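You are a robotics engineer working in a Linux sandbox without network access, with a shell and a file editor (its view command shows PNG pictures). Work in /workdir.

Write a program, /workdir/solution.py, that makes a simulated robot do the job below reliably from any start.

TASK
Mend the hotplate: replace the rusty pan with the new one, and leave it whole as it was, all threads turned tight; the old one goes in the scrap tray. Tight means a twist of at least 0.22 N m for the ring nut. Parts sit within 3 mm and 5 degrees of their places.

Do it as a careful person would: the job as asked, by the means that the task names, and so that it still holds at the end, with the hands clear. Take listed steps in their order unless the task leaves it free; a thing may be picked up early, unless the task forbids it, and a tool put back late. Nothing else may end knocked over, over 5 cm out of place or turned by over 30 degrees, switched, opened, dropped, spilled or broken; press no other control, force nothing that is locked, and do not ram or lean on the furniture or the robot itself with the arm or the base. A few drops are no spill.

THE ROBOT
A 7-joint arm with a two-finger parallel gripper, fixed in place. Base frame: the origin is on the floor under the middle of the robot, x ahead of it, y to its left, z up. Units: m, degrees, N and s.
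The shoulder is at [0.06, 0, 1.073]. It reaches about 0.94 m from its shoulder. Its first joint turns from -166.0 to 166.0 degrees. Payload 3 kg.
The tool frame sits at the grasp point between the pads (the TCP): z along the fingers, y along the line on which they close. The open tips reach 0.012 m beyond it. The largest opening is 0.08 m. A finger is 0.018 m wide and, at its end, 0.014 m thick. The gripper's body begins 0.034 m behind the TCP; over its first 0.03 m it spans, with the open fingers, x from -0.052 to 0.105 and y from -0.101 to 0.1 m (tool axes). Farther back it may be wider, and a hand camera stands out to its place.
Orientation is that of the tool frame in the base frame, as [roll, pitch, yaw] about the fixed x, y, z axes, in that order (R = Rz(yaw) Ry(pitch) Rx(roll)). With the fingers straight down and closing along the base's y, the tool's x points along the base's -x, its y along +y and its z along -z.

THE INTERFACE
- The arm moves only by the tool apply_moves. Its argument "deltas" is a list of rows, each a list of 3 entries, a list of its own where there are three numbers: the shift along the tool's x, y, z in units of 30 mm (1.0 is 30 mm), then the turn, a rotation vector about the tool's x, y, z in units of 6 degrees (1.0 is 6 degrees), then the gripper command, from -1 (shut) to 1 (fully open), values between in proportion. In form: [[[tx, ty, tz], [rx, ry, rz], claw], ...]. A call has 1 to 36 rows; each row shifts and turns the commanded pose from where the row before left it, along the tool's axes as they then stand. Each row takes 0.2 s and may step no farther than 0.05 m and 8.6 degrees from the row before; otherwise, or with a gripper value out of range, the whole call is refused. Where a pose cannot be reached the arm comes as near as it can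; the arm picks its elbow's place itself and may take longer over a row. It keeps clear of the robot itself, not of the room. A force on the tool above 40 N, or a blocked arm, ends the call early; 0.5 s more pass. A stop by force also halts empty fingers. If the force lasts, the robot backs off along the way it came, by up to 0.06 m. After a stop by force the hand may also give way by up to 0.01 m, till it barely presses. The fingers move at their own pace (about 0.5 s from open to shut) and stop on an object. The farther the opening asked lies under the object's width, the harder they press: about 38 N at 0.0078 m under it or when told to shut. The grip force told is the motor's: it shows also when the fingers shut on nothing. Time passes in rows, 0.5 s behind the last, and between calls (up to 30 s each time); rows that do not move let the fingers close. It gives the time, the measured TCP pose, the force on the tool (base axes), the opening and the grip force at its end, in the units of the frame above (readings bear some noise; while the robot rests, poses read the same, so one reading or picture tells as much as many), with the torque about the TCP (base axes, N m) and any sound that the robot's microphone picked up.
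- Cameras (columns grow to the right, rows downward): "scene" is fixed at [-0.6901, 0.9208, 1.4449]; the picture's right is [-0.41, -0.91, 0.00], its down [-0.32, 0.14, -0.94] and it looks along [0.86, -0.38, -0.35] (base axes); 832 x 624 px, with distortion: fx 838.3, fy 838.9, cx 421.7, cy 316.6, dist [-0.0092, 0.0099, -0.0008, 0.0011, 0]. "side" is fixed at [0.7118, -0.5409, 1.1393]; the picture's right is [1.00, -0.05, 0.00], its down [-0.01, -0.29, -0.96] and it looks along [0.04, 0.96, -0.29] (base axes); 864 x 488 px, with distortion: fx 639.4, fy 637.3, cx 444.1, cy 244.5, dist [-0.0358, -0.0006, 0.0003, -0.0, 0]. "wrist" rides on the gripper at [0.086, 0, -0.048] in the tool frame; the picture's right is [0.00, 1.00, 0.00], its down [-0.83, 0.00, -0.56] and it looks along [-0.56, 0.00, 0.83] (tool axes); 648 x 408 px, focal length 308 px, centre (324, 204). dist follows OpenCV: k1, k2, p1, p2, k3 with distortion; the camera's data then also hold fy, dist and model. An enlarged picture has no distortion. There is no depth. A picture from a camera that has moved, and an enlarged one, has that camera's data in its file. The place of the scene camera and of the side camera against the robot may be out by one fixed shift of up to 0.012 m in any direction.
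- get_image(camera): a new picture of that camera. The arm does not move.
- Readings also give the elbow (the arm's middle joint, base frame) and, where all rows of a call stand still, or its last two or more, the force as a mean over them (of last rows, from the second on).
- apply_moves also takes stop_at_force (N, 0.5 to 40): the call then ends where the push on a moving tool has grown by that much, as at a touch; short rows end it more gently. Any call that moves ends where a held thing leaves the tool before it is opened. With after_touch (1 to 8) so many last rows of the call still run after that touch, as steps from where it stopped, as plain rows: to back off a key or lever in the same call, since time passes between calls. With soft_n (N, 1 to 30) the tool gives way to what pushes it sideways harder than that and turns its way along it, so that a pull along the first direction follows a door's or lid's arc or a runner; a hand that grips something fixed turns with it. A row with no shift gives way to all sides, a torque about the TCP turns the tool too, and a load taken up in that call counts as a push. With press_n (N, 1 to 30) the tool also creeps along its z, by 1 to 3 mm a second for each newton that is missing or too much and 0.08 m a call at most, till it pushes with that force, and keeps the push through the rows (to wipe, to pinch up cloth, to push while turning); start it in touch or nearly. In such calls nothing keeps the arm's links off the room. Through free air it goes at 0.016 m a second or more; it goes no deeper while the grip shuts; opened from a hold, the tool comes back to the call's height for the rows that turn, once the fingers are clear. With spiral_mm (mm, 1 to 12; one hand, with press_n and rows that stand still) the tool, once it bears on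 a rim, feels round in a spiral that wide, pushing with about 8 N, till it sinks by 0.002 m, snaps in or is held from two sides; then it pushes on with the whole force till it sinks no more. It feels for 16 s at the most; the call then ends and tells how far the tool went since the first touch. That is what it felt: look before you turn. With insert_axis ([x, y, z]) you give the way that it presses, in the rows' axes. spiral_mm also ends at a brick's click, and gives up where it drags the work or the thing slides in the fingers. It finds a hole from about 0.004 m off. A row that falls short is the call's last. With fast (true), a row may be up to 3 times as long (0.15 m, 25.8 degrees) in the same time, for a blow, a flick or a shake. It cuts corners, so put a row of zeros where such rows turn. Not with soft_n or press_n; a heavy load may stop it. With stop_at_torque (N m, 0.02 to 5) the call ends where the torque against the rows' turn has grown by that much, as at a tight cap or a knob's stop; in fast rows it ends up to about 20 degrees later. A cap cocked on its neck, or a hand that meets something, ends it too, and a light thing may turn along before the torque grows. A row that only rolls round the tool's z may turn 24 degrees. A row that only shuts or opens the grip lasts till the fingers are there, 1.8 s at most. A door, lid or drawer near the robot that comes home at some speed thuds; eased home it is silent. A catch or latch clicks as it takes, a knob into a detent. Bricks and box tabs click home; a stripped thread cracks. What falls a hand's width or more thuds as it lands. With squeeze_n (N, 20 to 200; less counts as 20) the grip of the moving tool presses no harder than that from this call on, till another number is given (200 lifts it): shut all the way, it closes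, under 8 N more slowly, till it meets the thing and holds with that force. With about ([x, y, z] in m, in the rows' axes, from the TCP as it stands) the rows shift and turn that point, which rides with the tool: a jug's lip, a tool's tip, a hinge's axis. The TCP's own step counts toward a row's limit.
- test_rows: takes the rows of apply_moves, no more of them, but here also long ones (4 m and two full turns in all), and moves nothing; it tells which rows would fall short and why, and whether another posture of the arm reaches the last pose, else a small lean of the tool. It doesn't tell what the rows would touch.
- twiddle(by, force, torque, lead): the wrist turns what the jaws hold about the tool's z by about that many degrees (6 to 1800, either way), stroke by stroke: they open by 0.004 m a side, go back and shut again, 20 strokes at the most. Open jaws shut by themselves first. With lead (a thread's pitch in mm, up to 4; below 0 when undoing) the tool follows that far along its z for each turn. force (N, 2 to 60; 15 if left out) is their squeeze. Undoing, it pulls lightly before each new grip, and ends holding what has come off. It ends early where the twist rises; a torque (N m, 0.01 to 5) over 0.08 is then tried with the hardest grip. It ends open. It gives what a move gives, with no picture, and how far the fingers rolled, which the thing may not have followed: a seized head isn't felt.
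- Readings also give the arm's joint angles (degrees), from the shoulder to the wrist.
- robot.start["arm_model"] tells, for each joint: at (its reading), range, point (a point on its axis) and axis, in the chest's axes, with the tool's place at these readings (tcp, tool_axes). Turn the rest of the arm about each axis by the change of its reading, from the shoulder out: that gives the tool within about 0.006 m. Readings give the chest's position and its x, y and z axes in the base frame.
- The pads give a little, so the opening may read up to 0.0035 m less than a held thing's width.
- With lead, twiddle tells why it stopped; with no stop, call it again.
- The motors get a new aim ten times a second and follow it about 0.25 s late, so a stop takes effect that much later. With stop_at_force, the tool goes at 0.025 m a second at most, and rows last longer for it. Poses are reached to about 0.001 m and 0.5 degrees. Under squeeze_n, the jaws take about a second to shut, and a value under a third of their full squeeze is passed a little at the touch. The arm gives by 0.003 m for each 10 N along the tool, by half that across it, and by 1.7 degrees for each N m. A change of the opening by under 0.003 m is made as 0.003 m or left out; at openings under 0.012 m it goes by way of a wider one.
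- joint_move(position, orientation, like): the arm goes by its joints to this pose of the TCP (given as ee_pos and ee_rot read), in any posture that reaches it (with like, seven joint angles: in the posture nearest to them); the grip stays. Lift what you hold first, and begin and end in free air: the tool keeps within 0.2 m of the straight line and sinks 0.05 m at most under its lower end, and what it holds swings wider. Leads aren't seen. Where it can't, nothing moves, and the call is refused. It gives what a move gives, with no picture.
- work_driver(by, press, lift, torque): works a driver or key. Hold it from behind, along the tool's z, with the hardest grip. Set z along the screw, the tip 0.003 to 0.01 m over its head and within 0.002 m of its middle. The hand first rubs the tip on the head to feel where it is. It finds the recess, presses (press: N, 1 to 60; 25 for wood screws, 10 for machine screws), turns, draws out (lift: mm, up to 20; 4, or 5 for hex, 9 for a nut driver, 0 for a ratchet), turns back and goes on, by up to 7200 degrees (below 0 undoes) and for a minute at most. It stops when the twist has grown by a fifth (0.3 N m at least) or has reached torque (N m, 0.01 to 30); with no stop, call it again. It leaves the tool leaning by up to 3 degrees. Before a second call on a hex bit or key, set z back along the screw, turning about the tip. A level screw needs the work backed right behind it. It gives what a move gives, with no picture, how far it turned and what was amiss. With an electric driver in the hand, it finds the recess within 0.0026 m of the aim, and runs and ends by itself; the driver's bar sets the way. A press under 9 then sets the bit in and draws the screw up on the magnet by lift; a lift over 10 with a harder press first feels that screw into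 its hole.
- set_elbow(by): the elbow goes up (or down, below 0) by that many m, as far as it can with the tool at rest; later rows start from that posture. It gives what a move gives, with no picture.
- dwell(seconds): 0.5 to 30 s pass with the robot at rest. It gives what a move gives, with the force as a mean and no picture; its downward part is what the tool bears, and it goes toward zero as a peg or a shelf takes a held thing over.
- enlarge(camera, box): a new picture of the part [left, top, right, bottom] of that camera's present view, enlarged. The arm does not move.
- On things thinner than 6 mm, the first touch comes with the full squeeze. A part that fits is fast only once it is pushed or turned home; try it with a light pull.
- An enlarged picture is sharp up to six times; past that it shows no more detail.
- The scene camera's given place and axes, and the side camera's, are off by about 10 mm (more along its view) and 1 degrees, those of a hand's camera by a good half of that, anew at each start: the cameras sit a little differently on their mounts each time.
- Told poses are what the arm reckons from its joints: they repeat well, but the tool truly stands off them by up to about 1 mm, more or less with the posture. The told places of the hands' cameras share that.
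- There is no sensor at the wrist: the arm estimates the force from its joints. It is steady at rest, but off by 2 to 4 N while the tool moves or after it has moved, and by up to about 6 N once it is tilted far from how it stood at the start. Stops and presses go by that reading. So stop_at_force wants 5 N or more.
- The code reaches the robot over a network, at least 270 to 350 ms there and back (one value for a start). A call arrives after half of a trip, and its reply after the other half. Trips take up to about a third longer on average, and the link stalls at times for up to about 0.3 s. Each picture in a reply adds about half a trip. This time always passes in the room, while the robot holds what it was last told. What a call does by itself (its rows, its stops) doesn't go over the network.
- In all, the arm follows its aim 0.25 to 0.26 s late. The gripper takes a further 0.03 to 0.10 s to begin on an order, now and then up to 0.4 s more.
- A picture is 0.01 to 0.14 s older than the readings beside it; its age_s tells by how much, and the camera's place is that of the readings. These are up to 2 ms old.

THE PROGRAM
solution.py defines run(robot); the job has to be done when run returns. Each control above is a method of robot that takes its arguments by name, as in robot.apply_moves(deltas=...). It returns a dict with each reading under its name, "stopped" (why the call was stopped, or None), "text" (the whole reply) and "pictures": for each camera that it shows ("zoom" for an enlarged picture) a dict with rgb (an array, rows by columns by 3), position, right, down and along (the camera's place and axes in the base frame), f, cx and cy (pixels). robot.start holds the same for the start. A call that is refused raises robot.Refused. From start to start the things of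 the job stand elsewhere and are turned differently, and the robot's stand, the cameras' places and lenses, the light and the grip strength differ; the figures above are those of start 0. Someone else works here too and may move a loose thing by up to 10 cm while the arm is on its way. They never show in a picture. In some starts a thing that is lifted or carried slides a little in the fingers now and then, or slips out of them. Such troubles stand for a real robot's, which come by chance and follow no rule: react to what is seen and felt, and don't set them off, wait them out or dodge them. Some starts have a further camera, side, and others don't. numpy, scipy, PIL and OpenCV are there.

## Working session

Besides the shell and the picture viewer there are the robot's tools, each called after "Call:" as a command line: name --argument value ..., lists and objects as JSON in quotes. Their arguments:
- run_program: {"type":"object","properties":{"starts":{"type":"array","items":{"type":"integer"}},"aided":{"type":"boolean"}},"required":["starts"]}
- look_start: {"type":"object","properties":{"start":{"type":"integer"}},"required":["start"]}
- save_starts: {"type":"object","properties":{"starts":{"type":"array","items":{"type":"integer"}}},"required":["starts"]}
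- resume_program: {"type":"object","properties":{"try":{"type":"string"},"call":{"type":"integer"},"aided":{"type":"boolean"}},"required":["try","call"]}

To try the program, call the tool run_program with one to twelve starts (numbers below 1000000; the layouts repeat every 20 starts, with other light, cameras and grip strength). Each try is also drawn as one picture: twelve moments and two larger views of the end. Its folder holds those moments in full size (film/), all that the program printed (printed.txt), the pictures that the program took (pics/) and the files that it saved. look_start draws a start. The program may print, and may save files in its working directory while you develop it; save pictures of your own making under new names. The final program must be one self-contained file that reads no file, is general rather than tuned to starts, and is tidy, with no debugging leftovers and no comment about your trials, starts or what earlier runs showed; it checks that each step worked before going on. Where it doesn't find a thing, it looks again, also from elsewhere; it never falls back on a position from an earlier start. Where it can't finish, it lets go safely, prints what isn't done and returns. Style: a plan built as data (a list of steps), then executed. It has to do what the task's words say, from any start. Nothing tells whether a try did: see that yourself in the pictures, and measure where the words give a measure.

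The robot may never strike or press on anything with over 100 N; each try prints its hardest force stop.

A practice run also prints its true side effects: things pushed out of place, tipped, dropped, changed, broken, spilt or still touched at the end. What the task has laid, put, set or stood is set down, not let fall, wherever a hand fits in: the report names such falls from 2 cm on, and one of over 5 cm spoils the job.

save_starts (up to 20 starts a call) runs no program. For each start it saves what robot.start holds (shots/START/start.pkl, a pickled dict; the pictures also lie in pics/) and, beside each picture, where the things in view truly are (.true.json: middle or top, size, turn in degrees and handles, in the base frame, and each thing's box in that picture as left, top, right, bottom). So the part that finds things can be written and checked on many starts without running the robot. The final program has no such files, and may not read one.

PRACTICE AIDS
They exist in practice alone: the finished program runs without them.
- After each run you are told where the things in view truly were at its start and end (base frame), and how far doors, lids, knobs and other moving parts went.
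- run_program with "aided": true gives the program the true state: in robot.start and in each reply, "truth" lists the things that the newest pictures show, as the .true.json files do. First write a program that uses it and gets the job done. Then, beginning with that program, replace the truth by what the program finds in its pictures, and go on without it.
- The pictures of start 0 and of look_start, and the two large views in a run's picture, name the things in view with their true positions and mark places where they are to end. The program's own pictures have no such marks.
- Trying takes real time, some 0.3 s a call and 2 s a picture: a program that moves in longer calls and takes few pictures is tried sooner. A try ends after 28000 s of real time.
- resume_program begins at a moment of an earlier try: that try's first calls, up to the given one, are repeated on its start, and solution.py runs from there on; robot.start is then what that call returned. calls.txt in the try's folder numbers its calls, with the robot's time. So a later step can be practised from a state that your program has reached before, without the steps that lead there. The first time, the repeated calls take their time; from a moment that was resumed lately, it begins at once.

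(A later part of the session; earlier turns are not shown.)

Call:
run_program --starts '[320,322,324,327,329,331,332,334,335,341,345,347]' --aided true

```text
start 320: the program ran to its end; ended at 941 s after 409 calls; force stops 0; side effects: none; picture: runs/045_start320/film.png
truly, at the start (base frame, m): hotplate middle [0.669, 0.31, 0.793], turned -49.0 degrees; new pan middle [0.817, 0.157, 0.756], turned -93.0 degrees; flame crown middle [0.67, 0.311, 0.839], turned -49.0 degrees; burner cap middle [0.67, 0.311, 0.85], turned -49.0 degrees; pot grate middle [0.67, 0.311, 0.844], turned -49.0 degrees; ring nut middle [0.67, 0.311, 0.821], turned -49.0 degrees; rusty pan middle [0.67, 0.311, 0.819], turned -49.0 degrees; scrap tray top [0.562, 0.497, 0.751], turned -48.0 degrees; scrap tray middle [0.562, 0.497, 0.759], turned -48.0 degrees
truly, at the end (base frame, m): hotplate middle [0.668, 0.31, 0.793], turned -49.0 degrees; new pan middle [0.668, 0.312, 0.819], turned 167.0 degrees; flame crown middle [0.669, 0.311, 0.839], turned -49.0 degrees; burner cap middle [0.668, 0.31, 0.85], turned -49.0 degrees; pot grate middle [0.668, 0.312, 0.844], turned -49.0 degrees; ring nut middle [0.668, 0.311, 0.821], turned -27.0 degrees; rusty pan middle [0.561, 0.498, 0.76], turned 9.0 degrees; scrap tray top [0.562, 0.498, 0.751], turned -48.0 degrees
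Trouble: the ring nut does not go down into its place.
The hotplate is mended.

start 322: the program ran to its end; ended at 913 s after 406 calls; force stops 0; side effects: none; picture: runs/045_start322/film.png
truly, at the start (base frame, m): hotplate middle [0.569, 0.302, 0.793], turned -43.0 degrees; new pan middle [0.706, 0.136, 0.756], turned -43.0 degrees; flame crown middle [0.57, 0.303, 0.839], turned -43.0 degrees; burner cap middle [0.57, 0.303, 0.85], turned -43.0 degrees; pot grate middle [0.57, 0.303, 0.844], turned -43.0 degrees; ring nut middle [0.57, 0.303, 0.821], turned -43.0 degrees; rusty pan middle [0.57, 0.303, 0.819], turned -43.0 degrees; scrap tray top [0.427, 0.464, 0.751], turned -46.0 degrees; scrap tray middle [0.427, 0.464, 0.759], turned -46.0 degrees
truly, at the end (base frame, m): hotplate middle [0.568, 0.302, 0.793], turned -43.0 degrees; new pan middle [0.568, 0.303, 0.819], turned -140.0 degrees; flame crown middle [0.569, 0.303, 0.839], turned -43.0 degrees; burner cap middle [0.57, 0.303, 0.85], turned -37.0 degrees; pot grate middle [0.569, 0.303, 0.844], turned -43.0 degrees; ring nut middle [0.569, 0.303, 0.821], turned -38.0 degrees; rusty pan middle [0.426, 0.464, 0.76], turned 18.0 degrees; scrap tray top [0.427, 0.464, 0.751], turned -46.0 degrees
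Trouble: the pot grate does not go down into its place.
The hotplate is mended.

start 324: the program ran to its end; ended at 1045 s after 436 calls; force stops 0; side effects: none; picture: runs/045_start324/film.png
truly, at the start (base frame, m): hotplate middle [0.631, 0.349, 0.793], turned -43.0 degrees; new pan middle [0.814, 0.232, 0.756], turned -39.0 degrees; flame crown middle [0.632, 0.349, 0.839], turned -43.0 degrees; burner cap middle [0.632, 0.349, 0.85], turned -43.0 degrees; pot grate middle [0.632, 0.349, 0.844], turned -43.0 degrees; ring nut middle [0.632, 0.349, 0.821], turned -43.0 degrees; rusty pan middle [0.632, 0.349, 0.819], turned -43.0 degrees; scrap tray top [0.439, 0.454, 0.751], turned -44.0 degrees; maple pastry board middle [0.605, 0.309, 0.741], turned -44.0 degrees; scrap tray middle [0.439, 0.454, 0.759], turned -44.0 degrees
truly, at the end (base frame, m): hotplate middle [0.629, 0.349, 0.793], turned -43.0 degrees; new pan middle [0.63, 0.351, 0.819], turned 18.0 degrees; flame crown middle [0.63, 0.351, 0.839], turned -47.0 degrees; burner cap middle [0.63, 0.351, 0.857], turned 25.0 degrees; pot grate middle [0.63, 0.349, 0.844], turned -43.0 degrees; ring nut middle [0.63, 0.35, 0.821], turned -17.0 degrees; rusty pan middle [0.439, 0.454, 0.76], turned 14.0 degrees; scrap tray top [0.439, 0.454, 0.751], turned -44.0 degrees
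Trouble: the new pan does not go down into its place.
Trouble: the burner cap was not carried all the way.
The hotplate is mended.

start 327: the program ran to its end; ended at 887 s after 393 calls; force stops 0; side effects: none; picture: runs/045_start327/film.png
truly, at the start (base frame, m): hotplate middle [0.608, 0.281, 0.793], turned -46.0 degrees; new pan middle [0.74, 0.157, 0.756], turned -46.0 degrees; flame crown middle [0.608, 0.282, 0.839], turned -46.0 degrees; burner cap middle [0.608, 0.282, 0.85], turned -46.0 degrees; pot grate middle [0.608, 0.282, 0.844], turned -46.0 degrees; ring nut middle [0.608, 0.282, 0.821], turned -46.0 degrees; rusty pan middle [0.608, 0.282, 0.819], turned -46.0 degrees; scrap tray top [0.447, 0.451, 0.751], turned -46.0 degrees
truly, at the end (base frame, m): hotplate middle [0.606, 0.282, 0.793], turned -46.0 degrees; new pan middle [0.606, 0.283, 0.819], turned -23.0 degrees; flame crown middle [0.607, 0.283, 0.839], turned -46.0 degrees; burner cap middle [0.607, 0.283, 0.85], turned -45.0 degrees; pot grate middle [0.607, 0.282, 0.844], turned -46.0 degrees; ring nut middle [0.607, 0.283, 0.821], turned -24.0 degrees; rusty pan middle [0.447, 0.451, 0.76], turned 14.0 degrees; scrap tray top [0.447, 0.451, 0.751], turned -46.0 degrees
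The hotplate is mended.

start 329: the program ran to its end; ended at 883 s after 388 calls; force stops 0; side effects: none; picture: runs/045_start329/film.png
truly, at the start (base frame, m): hotplate middle [0.619, 0.46, 0.793], turned -40.0 degrees; new pan middle [0.783, 0.357, 0.756], turned -45.0 degrees; flame crown middle [0.619, 0.461, 0.839], turned -40.0 degrees; burner cap middle [0.619, 0.461, 0.85], turned -40.0 degrees; pot grate middle [0.619, 0.461, 0.844], turned -40.0 degrees; ring nut middle [0.619, 0.461, 0.821], turned -40.0 degrees; rusty pan middle [0.619, 0.461, 0.819], turned -40.0 degrees; scrap tray top [0.484, 0.645, 0.751], turned -45.0 degrees; scrap tray middle [0.484, 0.645, 0.759], turned -45.0 degrees; maple pastry board middle [0.648, 0.498, 0.741], turned -45.0 degrees
truly, at the end (base frame, m): hotplate middle [0.619, 0.459, 0.793], turned -39.0 degrees; new pan middle [0.619, 0.46, 0.819], turned -9.0 degrees; flame crown middle [0.619, 0.46, 0.839], turned -36.0 degrees; burner cap middle [0.619, 0.46, 0.85], turned -39.0 degrees; pot grate middle [0.62, 0.461, 0.844], turned -39.0 degrees; ring nut middle [0.619, 0.46, 0.821], turned -17.0 degrees; rusty pan middle [0.483, 0.645, 0.76], turned 2.0 degrees; scrap tray top [0.484, 0.645, 0.751], turned -45.0 degrees
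The hotplate is mended.

start 331: the program ran to its end; ended at 973 s after 407 calls; force stops 1, the hardest at 40 N; side effects: none; picture: runs/045_start331/film.png
truly, at the start (base frame, m): hotplate middle [0.535, 0.393, 0.793], turned -49.0 degrees; new pan middle [0.673, 0.226, 0.756], turned 108.0 degrees; flame crown middle [0.536, 0.394, 0.839], turned -49.0 degrees; burner cap middle [0.536, 0.394, 0.85], turned -49.0 degrees; pot grate middle [0.536, 0.394, 0.844], turned -49.0 degrees; ring nut middle [0.536, 0.394, 0.821], turned -49.0 degrees; rusty pan middle [0.536, 0.394, 0.819], turned -49.0 degrees; scrap tray top [0.417, 0.573, 0.751], turned -48.0 degrees
truly, at the end (base frame, m): hotplate middle [0.533, 0.392, 0.793], turned -49.0 degrees; new pan middle [0.534, 0.393, 0.819], turned 179.0 degrees; flame crown middle [0.533, 0.393, 0.839], turned -50.0 degrees; burner cap middle [0.533, 0.393, 0.85], turned -49.0 degrees; pot grate middle [0.534, 0.394, 0.844], turned -49.0 degrees; ring nut middle [0.534, 0.393, 0.821], turned -23.0 degrees; rusty pan middle [0.416, 0.573, 0.76], turned -6.0 degrees; scrap tray top [0.417, 0.573, 0.751], turned -48.0 degrees
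The hotplate is mended.

start 332: the program ran to its end; ended at 922 s after 398 calls; force stops 0; side effects: none; picture: runs/045_start332/film.png
truly, at the start (base frame, m): hotplate middle [0.722, 0.45, 0.793], turned -38.0 degrees; new pan middle [0.838, 0.27, 0.756], turned 122.0 degrees; flame crown middle [0.722, 0.451, 0.839], turned -38.0 degrees; burner cap middle [0.722, 0.451, 0.85], turned -38.0 degrees; pot grate middle [0.722, 0.451, 0.844], turned -38.0 degrees; ring nut middle [0.722, 0.451, 0.821], turned -38.0 degrees; rusty pan middle [0.722, 0.451, 0.819], turned -38.0 degrees; scrap tray top [0.543, 0.573, 0.751], turned -43.0 degrees
truly, at the end (base frame, m): hotplate middle [0.718, 0.447, 0.793], turned -38.0 degrees; new pan middle [0.719, 0.449, 0.819], turned 62.0 degrees; flame crown middle [0.719, 0.448, 0.839], turned -38.0 degrees; burner cap middle [0.718, 0.448, 0.85], turned -37.0 degrees; pot grate middle [0.719, 0.448, 0.844], turned -39.0 degrees; ring nut middle [0.719, 0.448, 0.821], turned -16.0 degrees; rusty pan middle [0.542, 0.573, 0.76], turned -9.0 degrees; scrap tray top [0.543, 0.573, 0.751], turned -43.0 degrees
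The hotplate is mended.

start 334: the program ran to its end; ended at 969 s after 442 calls; force stops 0; side effects: none; picture: runs/045_start334/film.png
truly, at the start (base frame, m): hotplate middle [0.73, 0.377, 0.793], turned -52.0 degrees; new pan middle [0.862, 0.22, 0.756], turned 58.0 degrees; flame crown middle [0.731, 0.378, 0.839], turned -52.0 degrees; burner cap middle [0.731, 0.378, 0.85], turned -52.0 degrees; pot grate middle [0.731, 0.378, 0.844], turned -52.0 degrees; ring nut middle [0.731, 0.378, 0.821], turned -52.0 degrees; rusty pan middle [0.731, 0.378, 0.819], turned -52.0 degrees; scrap tray top [0.551, 0.498, 0.751], turned -47.0 degrees
truly, at the end (base frame, m): hotplate middle [0.729, 0.378, 0.793], turned -52.0 degrees; new pan middle [0.73, 0.378, 0.819], turned 112.0 degrees; flame crown middle [0.73, 0.378, 0.839], turned -52.0 degrees; burner cap middle [0.729, 0.379, 0.85], turned -43.0 degrees; pot grate middle [0.729, 0.378, 0.844], turned -52.0 degrees; ring nut middle [0.73, 0.378, 0.821], turned 116.0 degrees; rusty pan middle [0.551, 0.498, 0.76], turned -1.0 degrees; scrap tray top [0.551, 0.498, 0.751], turned -47.0 degrees
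Trouble: the ring nut is not where it should be.
Trouble: the burner cap was not carried all the way.
The hotplate is mended.

start 335: the program ran to its end; ended at 869 s after 374 calls; force stops 0; side effects: none; picture: runs/045_start335/film.png
truly, at the start (base frame, m): hotplate middle [0.585, 0.411, 0.793], turned -44.0 degrees; new pan middle [0.68, 0.24, 0.756], turned -44.0 degrees; flame crown middle [0.585, 0.412, 0.839], turned -44.0 degrees; burner cap middle [0.585, 0.412, 0.85], turned -44.0 degrees; pot grate middle [0.585, 0.412, 0.844], turned -44.0 degrees; ring nut middle [0.585, 0.412, 0.821], turned -44.0 degrees; rusty pan middle [0.585, 0.412, 0.819], turned -44.0 degrees; scrap tray top [0.376, 0.523, 0.751], turned -44.0 degrees; scrap tray middle [0.376, 0.523, 0.759], turned -44.0 degrees; maple pastry board middle [0.542, 0.378, 0.741], turned -44.0 degrees
truly, at the end (base frame, m): hotplate middle [0.585, 0.411, 0.793], turned -44.0 degrees; new pan middle [0.585, 0.411, 0.819], turned -26.0 degrees; flame crown middle [0.586, 0.412, 0.839], turned -44.0 degrees; burner cap middle [0.585, 0.412, 0.85], turned -45.0 degrees; pot grate middle [0.586, 0.412, 0.844], turned -44.0 degrees; ring nut middle [0.586, 0.411, 0.821], turned 157.0 degrees; rusty pan middle [0.376, 0.522, 0.76], turned 3.0 degrees; scrap tray top [0.376, 0.523, 0.751], turned -44.0 degrees
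The hotplate is mended.

start 341: the program ran to its end; ended at 923 s after 406 calls; force stops 0; side effects: none; picture: runs/045_start341/film.png
truly, at the start (base frame, m): hotplate middle [0.536, 0.332, 0.793], turned -45.0 degrees; new pan middle [0.604, 0.136, 0.756], turned 141.0 degrees; flame crown middle [0.537, 0.332, 0.839], turned -45.0 degrees; burner cap middle [0.537, 0.332, 0.85], turned -45.0 degrees; pot grate middle [0.537, 0.332, 0.844], turned -45.0 degrees; ring nut middle [0.537, 0.332, 0.821], turned -45.0 degrees; rusty pan middle [0.537, 0.332, 0.819], turned -45.0 degrees; scrap tray top [0.352, 0.464, 0.751], turned -45.0 degrees
truly, at the end (base frame, m): hotplate middle [0.534, 0.332, 0.793], turned -45.0 degrees; new pan middle [0.535, 0.334, 0.819], turned -145.0 degrees; flame crown middle [0.535, 0.333, 0.839], turned -44.0 degrees; burner cap middle [0.534, 0.333, 0.85], turned -45.0 degrees; pot grate middle [0.535, 0.333, 0.844], turned -45.0 degrees; ring nut middle [0.535, 0.333, 0.821], turned -19.0 degrees; rusty pan middle [0.352, 0.465, 0.76], turned -89.0 degrees; scrap tray top [0.352, 0.464, 0.751], turned -45.0 degrees
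The hotplate is mended.

start 345: the program ran to its end; ended at 920 s after 396 calls; force stops 0; side effects: none; picture: runs/045_start345/film.png
truly, at the start (base frame, m): hotplate middle [0.656, 0.342, 0.793], turned -48.0 degrees; new pan middle [0.77, 0.177, 0.756], turned 130.0 degrees; flame crown middle [0.657, 0.343, 0.839], turned -48.0 degrees; burner cap middle [0.657, 0.343, 0.85], turned -48.0 degrees; pot grate middle [0.657, 0.343, 0.844], turned -48.0 degrees; ring nut middle [0.657, 0.343, 0.821], turned -48.0 degrees; rusty pan middle [0.657, 0.343, 0.819], turned -48.0 degrees; scrap tray top [0.528, 0.527, 0.751], turned -47.0 degrees
truly, at the end (base frame, m): hotplate middle [0.655, 0.343, 0.793], turned -48.0 degrees; new pan middle [0.656, 0.343, 0.819], turned 41.0 degrees; flame crown middle [0.655, 0.344, 0.839], turned -48.0 degrees; burner cap middle [0.655, 0.344, 0.85], turned -48.0 degrees; pot grate middle [0.656, 0.344, 0.844], turned -48.0 degrees; ring nut middle [0.655, 0.343, 0.821], turned -25.0 degrees; rusty pan middle [0.527, 0.528, 0.76], turned -2.0 degrees; scrap tray top [0.528, 0.528, 0.751], turned -47.0 degrees
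The hotplate is mended.

start 347: the program ran to its end; ended at 1063 s after 468 calls; force stops 0; side effects: none; picture: runs/045_start347/film.png
truly, at the start (base frame, m): hotplate middle [0.608, 0.281, 0.793], turned -46.0 degrees; new pan middle [0.74, 0.157, 0.756], turned -46.0 degrees; flame crown middle [0.608, 0.282, 0.839], turned -46.0 degrees; burner cap middle [0.608, 0.282, 0.85], turned -46.0 degrees; pot grate middle [0.608, 0.282, 0.844], turned -46.0 degrees; ring nut middle [0.608, 0.282, 0.821], turned -46.0 degrees; rusty pan middle [0.608, 0.282, 0.819], turned -46.0 degrees; scrap tray top [0.447, 0.451, 0.751], turned -46.0 degrees; scrap tray middle [0.447, 0.451, 0.759], turned -46.0 degrees
truly, at the end (base frame, m): hotplate middle [0.607, 0.28, 0.793], turned -46.0 degrees; new pan middle [0.608, 0.281, 0.819], turned -25.0 degrees; flame crown middle [0.608, 0.281, 0.839], turned -42.0 degrees; burner cap middle [0.606, 0.281, 0.857], turned 73.0 degrees; pot grate middle [0.608, 0.281, 0.844], turned -47.0 degrees; ring nut middle [0.608, 0.281, 0.821], turned -6.0 degrees; rusty pan middle [0.446, 0.452, 0.76], turned 17.0 degrees; scrap tray top [0.448, 0.451, 0.751], turned -46.0 degrees
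Trouble: the pot grate did not come up with the fingers.
Trouble: the burner cap was not carried all the way.
Trouble: the burner cap was not carried all the way.
The hotplate is mended.
```

```bash
cd /workdir; ls; ls runs | tail -20; cat mk.sh; wc -l src/*
```

```text
aided
ba.pkl
ba.py
ba0.py
ba2.py
ba3.py
chk.py
col.py
dev.py
devlog.py
drops.py
ed.py
lib0.py
mk.sh
mka.sh
mkres.py
mont.py
mounts
mounts.pkl
nutd.py
odd.py
old
ortho.py
pics
runs
shots
show.py
solution.py
src
start0
summ.py
t1.py
t10.py
t11.py
t12.py
t13.py
t14.py
t15.py
t16.py
t17.py
t18.py
t19.py
t2.py
t20.py
t21.py
t22.py
t23.py
t24.py
t25.py
t26.py
t27.py
t28.py
t29.py
t3.py
t4.py
t5.py
t6.py
t7.py
t8.py
t9.py
tile.py
truth.py
040_start316
040_start317
040_start318
040_start319
041_start319
042_start303
043_start303
044_start303
045_start320
045_start322
045_start324
045_start327
045_start329
045_start331
045_start332
045_start334
045_start335
045_start341
045_start345
045_start347
cd /workdir
if [ "$1" = final ]; then cat src/*.py > solution.py; else cat src/*.py devlog.py $1 > solution.py; fi
python -c "import solution" && wc -l solution.py
  115 src/a_geometry.py
   97 src/b_shapes.py
  114 src/b_things.py
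  248 src/c_vision.py
  100 src/d_arm.py
  225 src/e_bench.py
  355 src/f_look.py
  232 src/g_job.py
 1486 total
```

```bash
cd /workdir; cat src/a_geometry.py src/b_shapes.py src/b_things.py src/c_vision.py
```

```text
"""Mends the hotplate: strips the burner, scraps the rusty pan, fits the new one, builds it all up again.

Everything is found with the hand camera, by fitting the outlines of the things' shapes to its pictures.
Poses are 4 x 4 matrices in the base frame. A thing's own frame sits under its middle, with z up.
The hand's frame is the tool frame turned over: z runs up the fingers, and the camera stands at -x.
"""
import collections
import contextlib
import copy
import functools
import itertools

import cv2
import numpy as np
from numpy.linalg import inv, norm
from scipy.spatial.transform import Rotation

MM = 0.001
UP = np.array([0.0, 0.0, 1.0])


# ------------------------------------------------------------------------------------------ frames

def frame(position=(0, 0, 0), turn=(0, 0, 0)):
    """A pose from a position and a rotation vector in degrees."""
    pose = np.eye(4)
    pose[:3, :3] = Rotation.from_rotvec(np.radians(turn)).as_matrix()
    pose[:3, 3] = position
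    return pose


def upright(position=(0, 0, 0), yaw=0.0):
    return frame(position, (0, 0, yaw))


def raised(pose, height):
    return frame(height * UP) @ pose


def at_height(pose, height):
    return raised(pose, height - pose[2, 3])


def transform(pose, points):
    return points @ pose[:3, :3].T + pose[:3, 3]


def place_of(pose):
    return pose[:3, 3]


def yaw_of(pose):
    return np.degrees(np.arctan2(pose[1, 0] - pose[0, 1], pose[0, 0] + pose[1, 1]))


def turn_of(pose):
    return np.degrees(Rotation.from_matrix(pose[:3, :3]).as_rotvec())


def lean_of(pose):
    """The turn that is left of a pose once its yaw is taken out."""
    return turn_of(upright(yaw=-yaw_of(pose)) @ pose)


def tilt_of(pose):
    return np.degrees(np.arccos(np.clip(pose[2, 2], -1, 1)))


def turned(pose, turn, about):
    """The pose, turned by a rotation vector in degrees about a point."""
    return frame(about, turn) @ frame(-np.asarray(about)) @ pose


def apart(first, second):
    """The distance between two points, seen from above."""
    return norm((first - second)[..., :2], axis=-1)


def near(first, second, distance, angle):
    """Whether two poses lie within this distance and angle of each other."""
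    return norm(place_of(first) - place_of(second)) < distance and norm(turn_of(inv(first) @ second)) < angle


def heading(yaw):
    return np.array([np.cos(np.radians(yaw)), np.sin(np.radians(yaw)), 0.0])


def bearing(vector):
    return np.degrees(np.arctan2(vector[1], vector[0]))


def wrapped(angle, period=360.0):
    return (angle + period / 2) % period - period / 2


def unit(vectors):
    return vectors / np.maximum(norm(vectors, axis=-1, keepdims=True), 1e-12)


def lattice(*axes):
    """All combinations of the values on the axes, one to a row."""
    return np.stack(np.meshgrid(*axes, indexing="ij"), axis=-1).reshape(-1, len(axes))


def around(half, step):
    """Values a step apart from -half to half."""
    count = int(round(half / step))
    return step * np.arange(-count, count + 1)


def nearby(sideways, step, upward=0):
    """Shifts a step apart, as far as given to each side and up and down; all three in mm."""
    return MM * lattice(around(sideways, step), around(sideways, step), around(upward, step))


# ------------------------------------------------------------------------------------------ shapes

class Sweep:
    """A profile of (radius, height) in mm, from the underside outward and up, swept round z.

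    A hollow profile is a closed loop; another one is shut at both ends. stretch draws the circles out
    to rounded rectangles. creases are the numbers of the profile's points that show as lines.
    """

    def __init__(self, profile, creases=(), hollow=False, stretch=(0, 0), at=(0, 0, 0), yaw=0, sides=32):
        angle = (np.arange(sides) + 0.5) * 2 * np.pi / sides
        spokes = np.stack([np.cos(angle), np.sin(angle), 0 * angle], axis=1) / np.cos(np.pi / sides / 1.2)
        rings = [np.sign(spokes) * (*stretch, 0) + radius * spokes + height * UP for radius, height in profile]
        ends = (rings[-1], rings[0]) if hollow else (rings[0] * UP, rings[-1] * UP)
        self.rings = transform(upright(yaw=yaw), MM * (np.array([ends[0], *rings, ends[1]]) + at))
        self.creases = np.isin(np.arange(len(profile)), creases)


class Shape:
    """The triangles of some sweeps, points along their edges, and spots on the first sweep's surface.

    The points lie spacing mm apart. lines, in mm, stand in for the edges where only these are well defined.
    """

    def __init__(self, sweeps, spacing=2.5, lines=()):
        triangles, edges = [], []
        for sweep in sweeps:
            ring, beside = sweep.rings, np.roll(sweep.rings, -1, axis=1)
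            normal = unit(np.cross(beside[:-1] - ring[1:], beside[1:] - ring[:-1]))
            triangles += [np.stack(corners, axis=2).reshape(-1, 3, 3)
                          for corners in ((ring[:-1], beside[:-1], beside[1:]), (ring[:-1], beside[1:], ring[1:]))]
            crease = np.broadcast_to(sweep.creases[:, None, None], ring[1:-1].shape)
            edges += [np.stack(edge, axis=2).reshape(-1, 5, 3) for edge in (
                (ring[1:-1], beside[1:-1], normal[:-1], normal[1:], crease),
                (ring[2:], ring[1:-1], np.roll(normal[1:], 1, axis=1), normal[1:], 0 * normal[1:]))]
        if lines:
            edges = [[(MM * np.array(start), MM * np.array(end), UP, UP, np.ones(3)) for start, end in lines]]
        self.triangles = np.concatenate(triangles)
        start, end, first, second, crease = np.concatenate(edges).transpose(1, 0, 2)
        convex = np.sum(np.cross(second, first) * unit(end - start), axis=1) > 0.01
        counts = np.ceil(norm(end - start, axis=1) / spacing / MM).astype(int) * (convex | (crease[:, 0] > 0))
        edge = np.repeat(np.arange(len(counts)), counts)
        share = np.concatenate([(np.arange(count) + 0.5) / count for count in counts if count])
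        self.points = start[edge] + share[:, None] * (end - start)[edge]
        self.tangents = unit(end - start)[edge]
        self.normals = np.stack([first[edge], second[edge]])
        self.crease = crease[edge, 0] > 0
        skin = np.concatenate(triangles[:2])
        a, b, c = skin.transpose(1, 0, 2)
        areas, chance = np.cross(b - a, c - a), np.random.default_rng(0)
        faces = chance.choice(len(areas), 300, p=norm(areas, axis=1) / norm(areas, axis=1).sum())
        self.spots = np.einsum("nk,nkj->nj", chance.dirichlet((2, 2, 2), len(faces)), skin[faces])
        self.spot_normals = unit(areas[faces])

    def contour(self, eye):
        """Which edge points lie on the silhouette or on a crease that faces the eye."""
        first, second = np.sum(self.normals * (eye - self.points), axis=2) > 0
        return (first != second) | (self.crease & first)

    def face(self, eye):
        """Which spots of the surface face the eye squarely."""
        return np.sum(self.spot_normals * unit(eye - self.spots), axis=1) > 0.45


QUARTERS = (0, 90, 180, 270)
PAN_SHAPE = Shape([Sweep([(11.8, 0), (49.9, 0), (63, 18), (59.3, 18), (48.4, 3), (11.8, 3)], (2, 3, 4, 5), True, sides=48)])
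NUT_SHAPE = Shape([Sweep([(11.4, 0), (18.4, 0), (19.1, 1), (19.1, 15), (18.4, 16.3), (11.4, 16.3)], (1, 4, 5), True)], 1.5)
CROWN_SHAPE = Shape([Sweep([(11.6, 1), (17, 0), (17, 5), (27, 5), (27, 20), (19.9, 20), (18.7, 12), (11.6, 12)],
                           (1, 3, 4, 5, 7), True)], 2)
CAP_SHAPE = Shape([Sweep([(17, 0), (17, 6.8), (28, 6.8), (28, 14.6), (10, 16)], (0, 2, 3))], 2)
GRATE_SHAPE = Shape(
    [Sweep([(83.8, 22.7), (91.5, 22.7), (91.5, 27.9), (83.8, 27.9)], (), True, sides=48)]
    + [Sweep([(2.5, -0.5), (4.9, 3), (4.9, 55)], at=(88, 0, 0), yaw=yaw, sides=12) for yaw in QUARTERS]
    + [Sweep([(0, 54.2), (0, 67.4)], stretch=(36.1, 3.65), at=(56.9, 0, 0), yaw=yaw, sides=4) for yaw in QUARTERS])
BODY_SHAPE = Shape(
    [Sweep([(6.5, 4), (6.5, 59.4), (2.9, 63)], stretch=(98.45, 93.45), sides=12),
     Sweep([(11, 63), (11, 89.8), (9.6, 93.2), (6.8, 93.2)], (2, 3))]
    + [Sweep([(7.75, 63), (10.5, 63), (10.5, 71), (7.75, 71)], (2, 3), True, at=(88, 0, 0), yaw=yaw + 45, sides=16)
       for yaw in QUARTERS])
TRAY_SHAPE = Shape([Sweep([(9.2, 3), (10, 24), (6.9, 24), (6.9, 4)], stretch=(69.9, 64.9), sides=16)])
BOARD_SHAPE = Shape([Sweep([(0, 0), (0, 11.5)], (1,), stretch=(360, 165), sides=4)], 5)


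def fingers_shape(gap):
    """The two fingers, whose dark pads show sharp seams against their white backs."""
    half = gap / MM / 2
    return Shape(
        [Sweep([(0, -9), (0, 8)], stretch=(8.8, 4.7), at=(0, side * (half + 4.7), 0), sides=4) for side in (-1, 1)]
        + [Sweep([(0, -9), (0, 8), (9, 34)], stretch=(8.8, 2.5), at=(0, side * (half + 11.9), 0), sides=4) for side in (-1, 1)], 0.5,
        [((-8.8, side * (half + y), -7), (-8.8, side * (half + y), 5)) for side in (-1, 1) for y in (9.4, 14.35)]
        + [((-9.5, side * (half + 2), -9), (-9.5, side * (half + 13), -9)) for side in (-1, 1)])


def finger_backs(gap):
    """Points on the fingers' white backs, on the side toward the camera."""
    return MM * np.array([(-8.8, side * (gap / MM / 2 + y + max(z - 8, 0) / 3), z)
                          for side in (-1, 1) for y in (11, 12, 13) for z in range(-4, 21, 2)])


# ------------------------------------------------------------------------------------------ things

# A colour is made of shades; a shade is a range each for log(red / green), log(blue / green) and the brightness.
DARK = (((-0.25, 0.2), (-0.25, 0.3), (0, 90)),)
DARK_ON_WOOD = (*DARK, ((-0.25, 0.36), (-0.5, 0.3), (0, 65)))
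STEEL = (((-0.2, 0.1), (-0.13, 0.22), (70, 400)),)
DULL_STEEL = (*STEEL, ((-0.2, 0.26), (-0.28, 0.22), (40, 120)))
CREAM = (((-0.08, 0.11), (-0.28, 0.02), (70, 400)),)
RUST = (((0.37, 0.9), (-0.6, 0.0), (15, 200)),)
BRASS = (((-0.1, 1.2), (-3.0, -0.62), (25, 400)), ((-0.15, 0.08), (-3.0, -0.1), (170, 400)))
BLUE = (((-1.2, -0.15), (0.2, 1.2), (25, 400)),)
WOOD = (((0.03, 0.36), (-0.62, -0.13), (110, 400)),)
FINGER_WHITE = np.array([194, 198, 204])


class Thing:
    """Something on the bench; its pose is None till it is found.

    Its bulk is a block of this size with rounded corners, in mm. A hollow one has only a wall and a floor,
    and may flare toward its rim. period is the turn after which it looks the same; round things have none.
    """

    def __init__(self, name, size, corner=0.0, shape=None, colour=None, period=None, wall=None, flare=0.0):
        self.name, self.shape, self.colour, self.period, self.pose = name, shape, colour, period, None
        self.half, self.height, self.corner = MM * np.array(size[:2]) / 2, MM * size[2], MM * corner
        self.wall, self.flare = wall and MM * wall, flare

    @property
    def middle(self):
        return transform(self.pose, self.height / 2 * UP)

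    @property
    def top(self):
        return self.middle[2] + self.height / 2 * abs(self.pose[2, 2]) + self.half[0] * norm(self.pose[2, :2])

    @property
    def floor(self):
        """The height at which another thing rests on or in this one."""
        return self.pose[2, 3] + self.wall if self.wall else self.top

    def lowest(self, pose):
        """The height of the thing's lowest point, were it at this pose."""
        return transform(pose, self.shape.points)[:, 2].min()

    def turned_like(self, pose, other):
        """Of the poses in which the thing looks as it does in this one, the one most like the other."""
        yaw = yaw_of(inv(pose) @ other)
        return pose @ upright(yaw=yaw - wrapped(yaw, self.period) if self.period else yaw)

    def beyond(self, local):
        excess = abs(local[..., :2]) - self.half + self.corner
        return norm(np.maximum(excess, 0), axis=-1) + np.minimum(excess.max(axis=-1), 0) - self.corner

    def outside(self, points):
        """How far the points lie outside the block, seen from above."""
        return self.beyond(transform(inv(upright(self.middle, yaw_of(self.pose))), points))

    def clearance(self, points, upward):
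        """How far the points keep from the thing; heights are known better, so they count upward times as much."""
        local = transform(inv(self.pose), points)
        under_rim = self.height - local[..., 2]
        sideways = self.beyond(local) + self.flare * np.clip(under_rim, 0, self.height)
        if self.wall:
            sideways = np.maximum(sideways, np.minimum(-sideways - self.wall, upward * (local[..., 2] - self.wall)))
        return np.maximum(sideways, upward * np.maximum(-under_rim, -local[..., 2]))


class Part(Thing):
    """A thing that the hand moves.

    seat is its height in mm over the hotplate's foot, and entry the length of its way down into that seat.
    grips are poses of the hand in its frame, each with a bonus. width is the opening in mm that holds it,
    and opening the one that takes it in.
    """

    def __init__(self, name, diameter, height, shape, colour, seat, entry, grips, width, opening, **build):
        super().__init__(name, (diameter, diameter, height), diameter / 2, shape, colour, **build)
        self.seat, self.entry, self.grips, self.width, self.opening = MM * seat, MM * entry, grips, MM * width, MM * opening
        self.wide = diameter > 2 * opening


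WALL_SLANT = 36.0
WALL_PINCH = frame((0, 0, -7.5 * MM))
LEAN_WORTH = 0.6 * MM


def round_grips(band, rise):
    """Grips across a round part's band at this height, the TCP standing rise mm back from it.

    The hand leans about the line between its pads, or takes a shallow hold, only where it has to.
    """
    return [(upright(band * MM * UP, yaw) @ frame(turn=(0, lean, 0)) @ frame((rise + more) * MM * UP),
             -2 * LEAN_WORTH * abs(lean) - 2 * MM * more)
            for lean in around(108, 12) for more in (0, 4 * np.cos(np.radians(2 * lean))) for yaw in range(0, 360, 15)]


def wall_grips():
    """Pinches of a pan's slanting wall, the hand leaning outward; the nearer to the slant the better."""
    return [(upright(yaw=yaw) @ frame(MM * np.array([58.6, 0, 14.5]), (0, lean, 0)) @ upright(yaw=side) @ inv(WALL_PINCH),
             LEAN_WORTH * lean) for lean in (31, 22, 14, 6) for yaw in range(0, 360, 15) for side in (90, -90)]


def arm_grips():
    """Grips of the grate by one of its four arms, near the middle."""
    return [(upright(yaw=yaw) @ frame(MM * np.array([-36, 0, 62.5]), (0, lean, 0)) @ upright(yaw=side),
             -2 * LEAN_WORTH * abs(lean) - 15 * MM * (side != 0))
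            for lean in around(24, 12) for yaw in QUARTERS for side in (0, 180)]


def given(hold, angle):
    """The hold of a part after it has swung by this angle in the fingers, toward lying square to them."""
    return turned(hold, min(angle, tilt_of(hold)) * unit(np.cross(hold[:3, 2], UP)), place_of(WALL_PINCH))


# ------------------------------------------------------------------------------------------ vision

FIXED = (0, 0, 0, 0, 0, 0)
VIEW_SPREAD = (0.4, 0.4, 0.4, 0.06, 0.06, 0.06)
EDGE_NOISE, CLEAR_EDGE, DIRECTIONS, GLARE = 1.5, 0.6, 12, 238


class View:
    """A picture of the hand camera, with the hand's pose and the poses in it of the fingers and of what they hold.

    The gains, one for each of red, green and blue, make up for the light and for the camera's colour cast.
    """

    def __init__(self, picture, hand, gap, holds=(), gains=1.0):
        self.image = cv2.GaussianBlur(np.float32(picture["rgb"] * gains), (0, 0), 0.6)
        self.glare = cv2.erode(np.uint8(picture["rgb"].min(axis=2) >= GLARE), None)
        self.focal, self.centre = picture["f"], np.array([picture["cx"], picture["cy"]])
        self.size = np.array(self.image.shape[1::-1])
        self.hand, self.colour_maps = hand, {}
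        self.fingers = Thing("fingers", (0, 0, 0), shape=fingers_shape(gap))
        self.carried = {self.fingers: np.eye(4), **dict(holds)}

    def project(self, points):
        return self.focal * points[..., :2] / np.maximum(points[..., 2:], 0.01) + self.centre

    def shows(self, points):
        pixels = self.project(points)
        return np.all((pixels > 4) & (pixels < self.size - 5), axis=-1) & (points[..., 2] > 0.01)

    def across(self, points, tangents):
        """The unit normals, in the picture, of edges through these points."""
        along = unit(self.project(points + 1e-5 * tangents) - self.project(points))
        return along[..., ::-1] * (-1, 1)

    def cells(self, points):
        """The rows and columns at which the points show."""
        pixels = np.clip(self.project(points) + 0.5, 0, self.size - 1).astype(int)
        return pixels[..., 1], pixels[..., 0]

    def colour_map(self, colour):
        """How well each pixel fits the colour, from 0 to 1."""
        if colour not in self.colour_maps:
            red, green, blue = np.log(self.image + 10).transpose(2, 0, 1)
            measures = (red - green, blue - green, self.image.max(axis=2))
            inside = [[np.minimum(measure - low, high - measure) / soft
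                       for measure, (low, high), soft in zip(measures, shade, (0.08, 0.08, 25))] for shade in colour]
            self.colour_maps[colour] = np.clip(0.5 + np.min(inside, axis=1).max(axis=0), 0, 1)
        return self.colour_maps[colour]

    def edge_maps(self):
        """For each direction, how clearly an edge runs across it at or beside each pixel, from 0 to 1."""
        down, right = np.gradient(np.sqrt(self.image + 10), axis=(0, 1))
        whole = np.sum(down ** 2 + right ** 2, axis=2)
        maps = []
        for angle in np.arange(DIRECTIONS) * np.pi / DIRECTIONS:
            part = np.sum((np.cos(angle) * right + np.sin(angle) * down) ** 2, axis=2)
            clear = np.float32(np.minimum(np.sqrt(part) / CLEAR_EDGE, 1) * (part / (whole + 1e-6)) ** 4)
            maps.append(np.pad(cv2.GaussianBlur(cv2.dilate(clear, None), (0, 0), 0.8)[1:-1, 1:-1], 1))
        return np.array(maps)

    def edges_at(self, points, normals):
        """How clearly edges with these normals run through the points."""
        directions = np.round(np.arctan2(normals[:, 1], normals[:, 0]) / np.pi * DIRECTIONS).astype(int) % DIRECTIONS
        return self.edge_maps[(directions, *self.cells(points))]

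    def edges(self, pixels, normals, reach):
        """For each pixel, the offset along its normal to the likeliest edge within reach, and that edge's strength."""
        steps = around(reach + 1.5, 0.5)
        line = pixels[:, None] + steps[:, None] * normals[:, None]
        lines = [np.float32(line + side * normals[:, None, ::-1] * (-1, 1)) for side in (-1.5, 0, 1.5)]
        profile = np.mean([cv2.remap(self.image, at, None, cv2.INTER_LINEAR, borderMode=cv2.BORDER_REPLICATE) for at in lines], axis=0)
        profile = np.sqrt(profile + 10)
        slope = norm(profile[:, 2:] - profile[:, :-2], axis=2)
        before, here, after = slope[:, :-2], slope[:, 1:-1], slope[:, 2:]
        peaks = here * (here >= before) * (here > after)
        best = np.argmax(np.sqrt(peaks) * np.exp(-(steps[2:-2] / reach) ** 2), axis=1)
        before, here, after, strength = (part[np.arange(len(best)), best] for part in (before, here, after, peaks))
        fine = 0.25 * (after - before) / np.maximum(2 * here - before - after, 1e-6)
        return steps[2:-2][best] + np.clip(fine, -0.25, 0.25), strength


class Screen:
    """The faces that some things turn to the camera; scene gives their poses in its frame."""

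    def __init__(self, scene):
        corners = [transform(pose, thing.shape.triangles) for thing, pose in scene.items()]
        a, b, c = np.float32(np.concatenate([np.empty((0, 3, 3)), *corners])).transpose(1, 0, 2)
        normal = unit(np.cross(b - a, c - a))
        offset = np.sum(normal * a, axis=1)
        self.normals, self.offsets = normal[offset < 0], offset[offset < 0, None]
        self.sides = [np.cross(start, end)[offset < 0] for start, end in ((a, b), (b, c), (c, a))]

    def hides(self, points):
        rays = np.float32(points).T
        covered = self.normals @ rays < self.offsets - 0.4 * MM
        for side in self.sides:
            covered &= side @ rays <= 0
        return covered.any(axis=0)


def thinned(numbers, most):
    return numbers[np.linspace(0, len(numbers) - 1, min(most, len(numbers))).astype(int)]


def twist(points, pull):
    """How errors that grow along pull at these points grow with a small shift and turn of their frame."""
    return np.column_stack([pull, np.cross(points, pull)])


class Eye:
    """Finds things in views, and knows where the camera sits on the hand."""

    def __init__(self, mount, things):
        self.mount, self.things = mount, things

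    def camera(self, view):
        return view.hand @ self.mount

    def scene(self, view, without=None):
        """The poses of the fingers and of all found things in the camera's frame."""
        poses = {thing: inv(self.mount) @ hold for thing, hold in view.carried.items()}
        poses.update({thing: inv(self.camera(view)) @ thing.pose for thing in self.things if thing.pose is not None})
        return {thing: pose for thing, pose in poses.items() if thing is not without}

    def outline(self, view, thing, pose, screen, most):
        """The points of the thing's outline that a view shows, their normals there, and their share of the whole."""
        shape = thing.shape
        numbers = thinned(np.flatnonzero(shape.contour(place_of(inv(pose)))), most)
        numbers = numbers[~Screen({thing: pose}).hides(transform(pose, shape.points[numbers]))]
        points = transform(pose, shape.points[numbers])
        seen = view.shows(points) & ~screen.hides(points)
        return points[seen], view.across(points, shape.tangents[numbers] @ pose[:3, :3].T)[seen], seen.sum() / max(len(seen), 1)

    def shown(self, view, thing):
        """The share of the thing's outline that the view ought to show."""
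        return self.outline(view, thing, inv(self.camera(view)) @ thing.pose, Screen(self.scene(view, thing)), 100)[2]

    def legible(self, view, thing, pose):
        """How much of its usual score can be asked of the thing at this pose, seeing that glare blots out edges."""
        points = self.outline(view, thing, inv(self.camera(view)) @ pose, Screen(self.scene(view, thing)), 100)[0]
        return 1 - 0.7 * view.glare[view.cells(points)].sum() / max(len(points), 1)

    def search(self, views, thing, poses, shifts=np.zeros((1, 3))):
        """Tries the thing at these poses, each moved by all the shifts; gives for each its best score and pose, the best first.

        A score, from 0 to 1, says how well edges lie under the thing's outline and its colour within.
        """
        screens = [Screen(self.scene(view, thing)) for view in views]
        found = []
        for pose in poses:
            scores, shares = np.zeros(len(shifts)), 0.0
            for view, screen in zip(views, screens):
                camera = self.camera(view)
                at, moved = inv(camera) @ pose, (shifts @ camera[:3, :3])[:, None]
                spots = transform(at, thing.shape.spots[thing.shape.face(place_of(inv(at)))][:40])
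                spots = spots[view.shows(spots)]
                spots = spots[~screen.hides(spots)]
                colour = view.colour_map(thing.colour)[view.cells(spots + moved)].sum(axis=1) / max(len(spots), 1)
                likely = colour > 0.2
                if likely.any():
                    points, normals, share = self.outline(view, thing, at, screen, 120)
                    edges = view.edges_at(points + moved[likely], normals).sum(axis=1) / max(len(points), 1)
                    scores[likely] += share * edges * np.minimum(colour[likely] / 0.55, 1)
                    shares += share
                else:
                    shares += len(spots) > 0
            found.append((scores.max() / max(shares, 0.4), frame(shifts[np.argmax(scores)]) @ pose))
        return sorted(found, key=lambda one: -one[0])

    def score(self, views, thing):
        return self.search(views, thing, [thing.pose])[0][0]

    def best_fit(self, views, thing, poses, spread, pivot=None):
        """Fits the thing from each of the poses, boldly and warily, and gives the best score and pose."""
        last, fitted = thing.pose, []
        for thing.pose, reaches in itertools.product(poses, ((9, 6, 4, 2.5, 1.5), (3, 2, 1.5))):
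            self.fit(views, {thing: spread}, reaches, pivot=pivot)
            fitted.append((self.score(views, thing), thing.pose))
        thing.pose = last
        return max(fitted, key=lambda one: one[0])

    def narrow(self, views, thing, poses, shifts, turns, step):
        """Searches from these poses, then round the best finds with ever finer turns; gives the few best poses."""
        found = self.search(views, thing, poses, shifts)
        for turn in turns:
            poses = [turned(pose, turn * axis, transform(pose, thing.height / 2 * UP))
                     for _, pose in found[:10] for axis in (0 * UP, *np.eye(3), *-np.eye(3))]
            found = self.search(views, thing, poses, nearby(3 * step, step, 2 * step))
        return [pose for _, pose in found[:4]]

    def pinpoint(self, views, thing, poses, shifts):
        """The best score and pose, however aslant, that a search from these poses leads to."""
        return self.best_fit(views, thing, self.narrow(views, thing, poses, shifts, (8, 4), 1.5), (3, 3, 3, 4, 4, 4))

    def fit(self, views, spreads, reaches, mount_spread=FIXED, pivot=None, by_fingers=False):
        """Moves the things in spreads, and the mount, till their outlines, and the fingers' if asked, lie on the edges in the views.

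        A spread says how far a pose may be off, as three shifts in mm and three turns in degrees: about
        the thing's own axes, or about those of the pivot. Edges are sought within each of the reaches in turn.
        """
        things = list(spreads)
        scales = np.array([*spreads.values(), mount_spread] + [VIEW_SPREAD if len(views) > 1 else FIXED] * len(views), float)
        scales = scales * np.repeat([MM, np.radians(1)], 3)
        pivots = [thing.pose if pivot is None else pivot for thing in things]
        offsets = [inv(about) @ thing.pose for about, thing in zip(pivots, things)]
        mount, hands, unknown = self.mount, [view.hand for view in views], np.zeros(scales.size)
        for reach in reaches:
            matches = [(number, slot, *match) for number, view in enumerate(views)
                       for slot, thing in enumerate(things + [view.fingers] * by_fingers)
                       for match in self.matches(view, thing, reach)]
            for _ in range(3):
                matrix, vector = np.eye(scales.size), unknown.copy()
                for number, slot, local, pixels, normals, strengths in matches:
                    view, on_bench = views[number], slot < len(things)
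                    pose = inv(self.camera(view)) @ things[slot].pose if on_bench else inv(self.mount)
                    points = transform(pose, local)
                    errors = np.sum((view.project(points) - pixels) * normals, axis=1)
                    pull = np.column_stack([normals, -np.sum(normals * points[:, :2], axis=1) / points[:, 2]]) * view.focal / points[:, 2:]
                    slopes = np.zeros((len(local), *scales.shape))
                    slopes[:, len(things)] = -twist(points, pull)
                    if on_bench:
                        slopes[:, slot] = twist(transform(offsets[slot], local), pull @ (pose @ inv(offsets[slot]))[:3, :3])
                        slopes[:, len(things) + 1 + number] = -twist(transform(self.mount, points), pull @ self.mount[:3, :3].T)
                    slopes = (slopes * scales).reshape(len(local), -1)
                    weights = (np.minimum(strengths / CLEAR_EDGE, 1) / (1 + (errors / (0.4 * reach)) ** 2) / EDGE_NOISE) ** 2
                    matrix += slopes.T @ (slopes * weights[:, None])
                    vector += slopes.T @ (errors * weights)
                unknown -= np.linalg.solve(matrix, vector)
                steps = [frame(step[:3], np.degrees(step[3:])) for step in unknown.reshape(-1, 6) * scales]
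                for thing, about, step, offset in zip(things, pivots, steps, offsets):
                    thing.pose = about @ step @ offset
                self.mount = mount @ steps[len(things)]
                for view, hand, step in zip(views, hands, steps[len(things) + 1:]):
                    view.hand = hand @ step
        for view, hand in zip(views, hands):
            view.hand = hand

    def matches(self, view, thing, reach):
        """Points of the thing's outline, in its own frame, with the edges found near them; nothing if it is out of sight."""
        scene = self.scene(view)
        pose = scene.pop(thing)
        points, normals, _ = self.outline(view, thing, pose, Screen(scene), 400)
        if len(points) > 8:
            offsets, strengths = view.edges(view.project(points), normals, reach)
            yield transform(inv(pose), points), view.project(points) + offsets[:, None] * normals, normals, strengths
```

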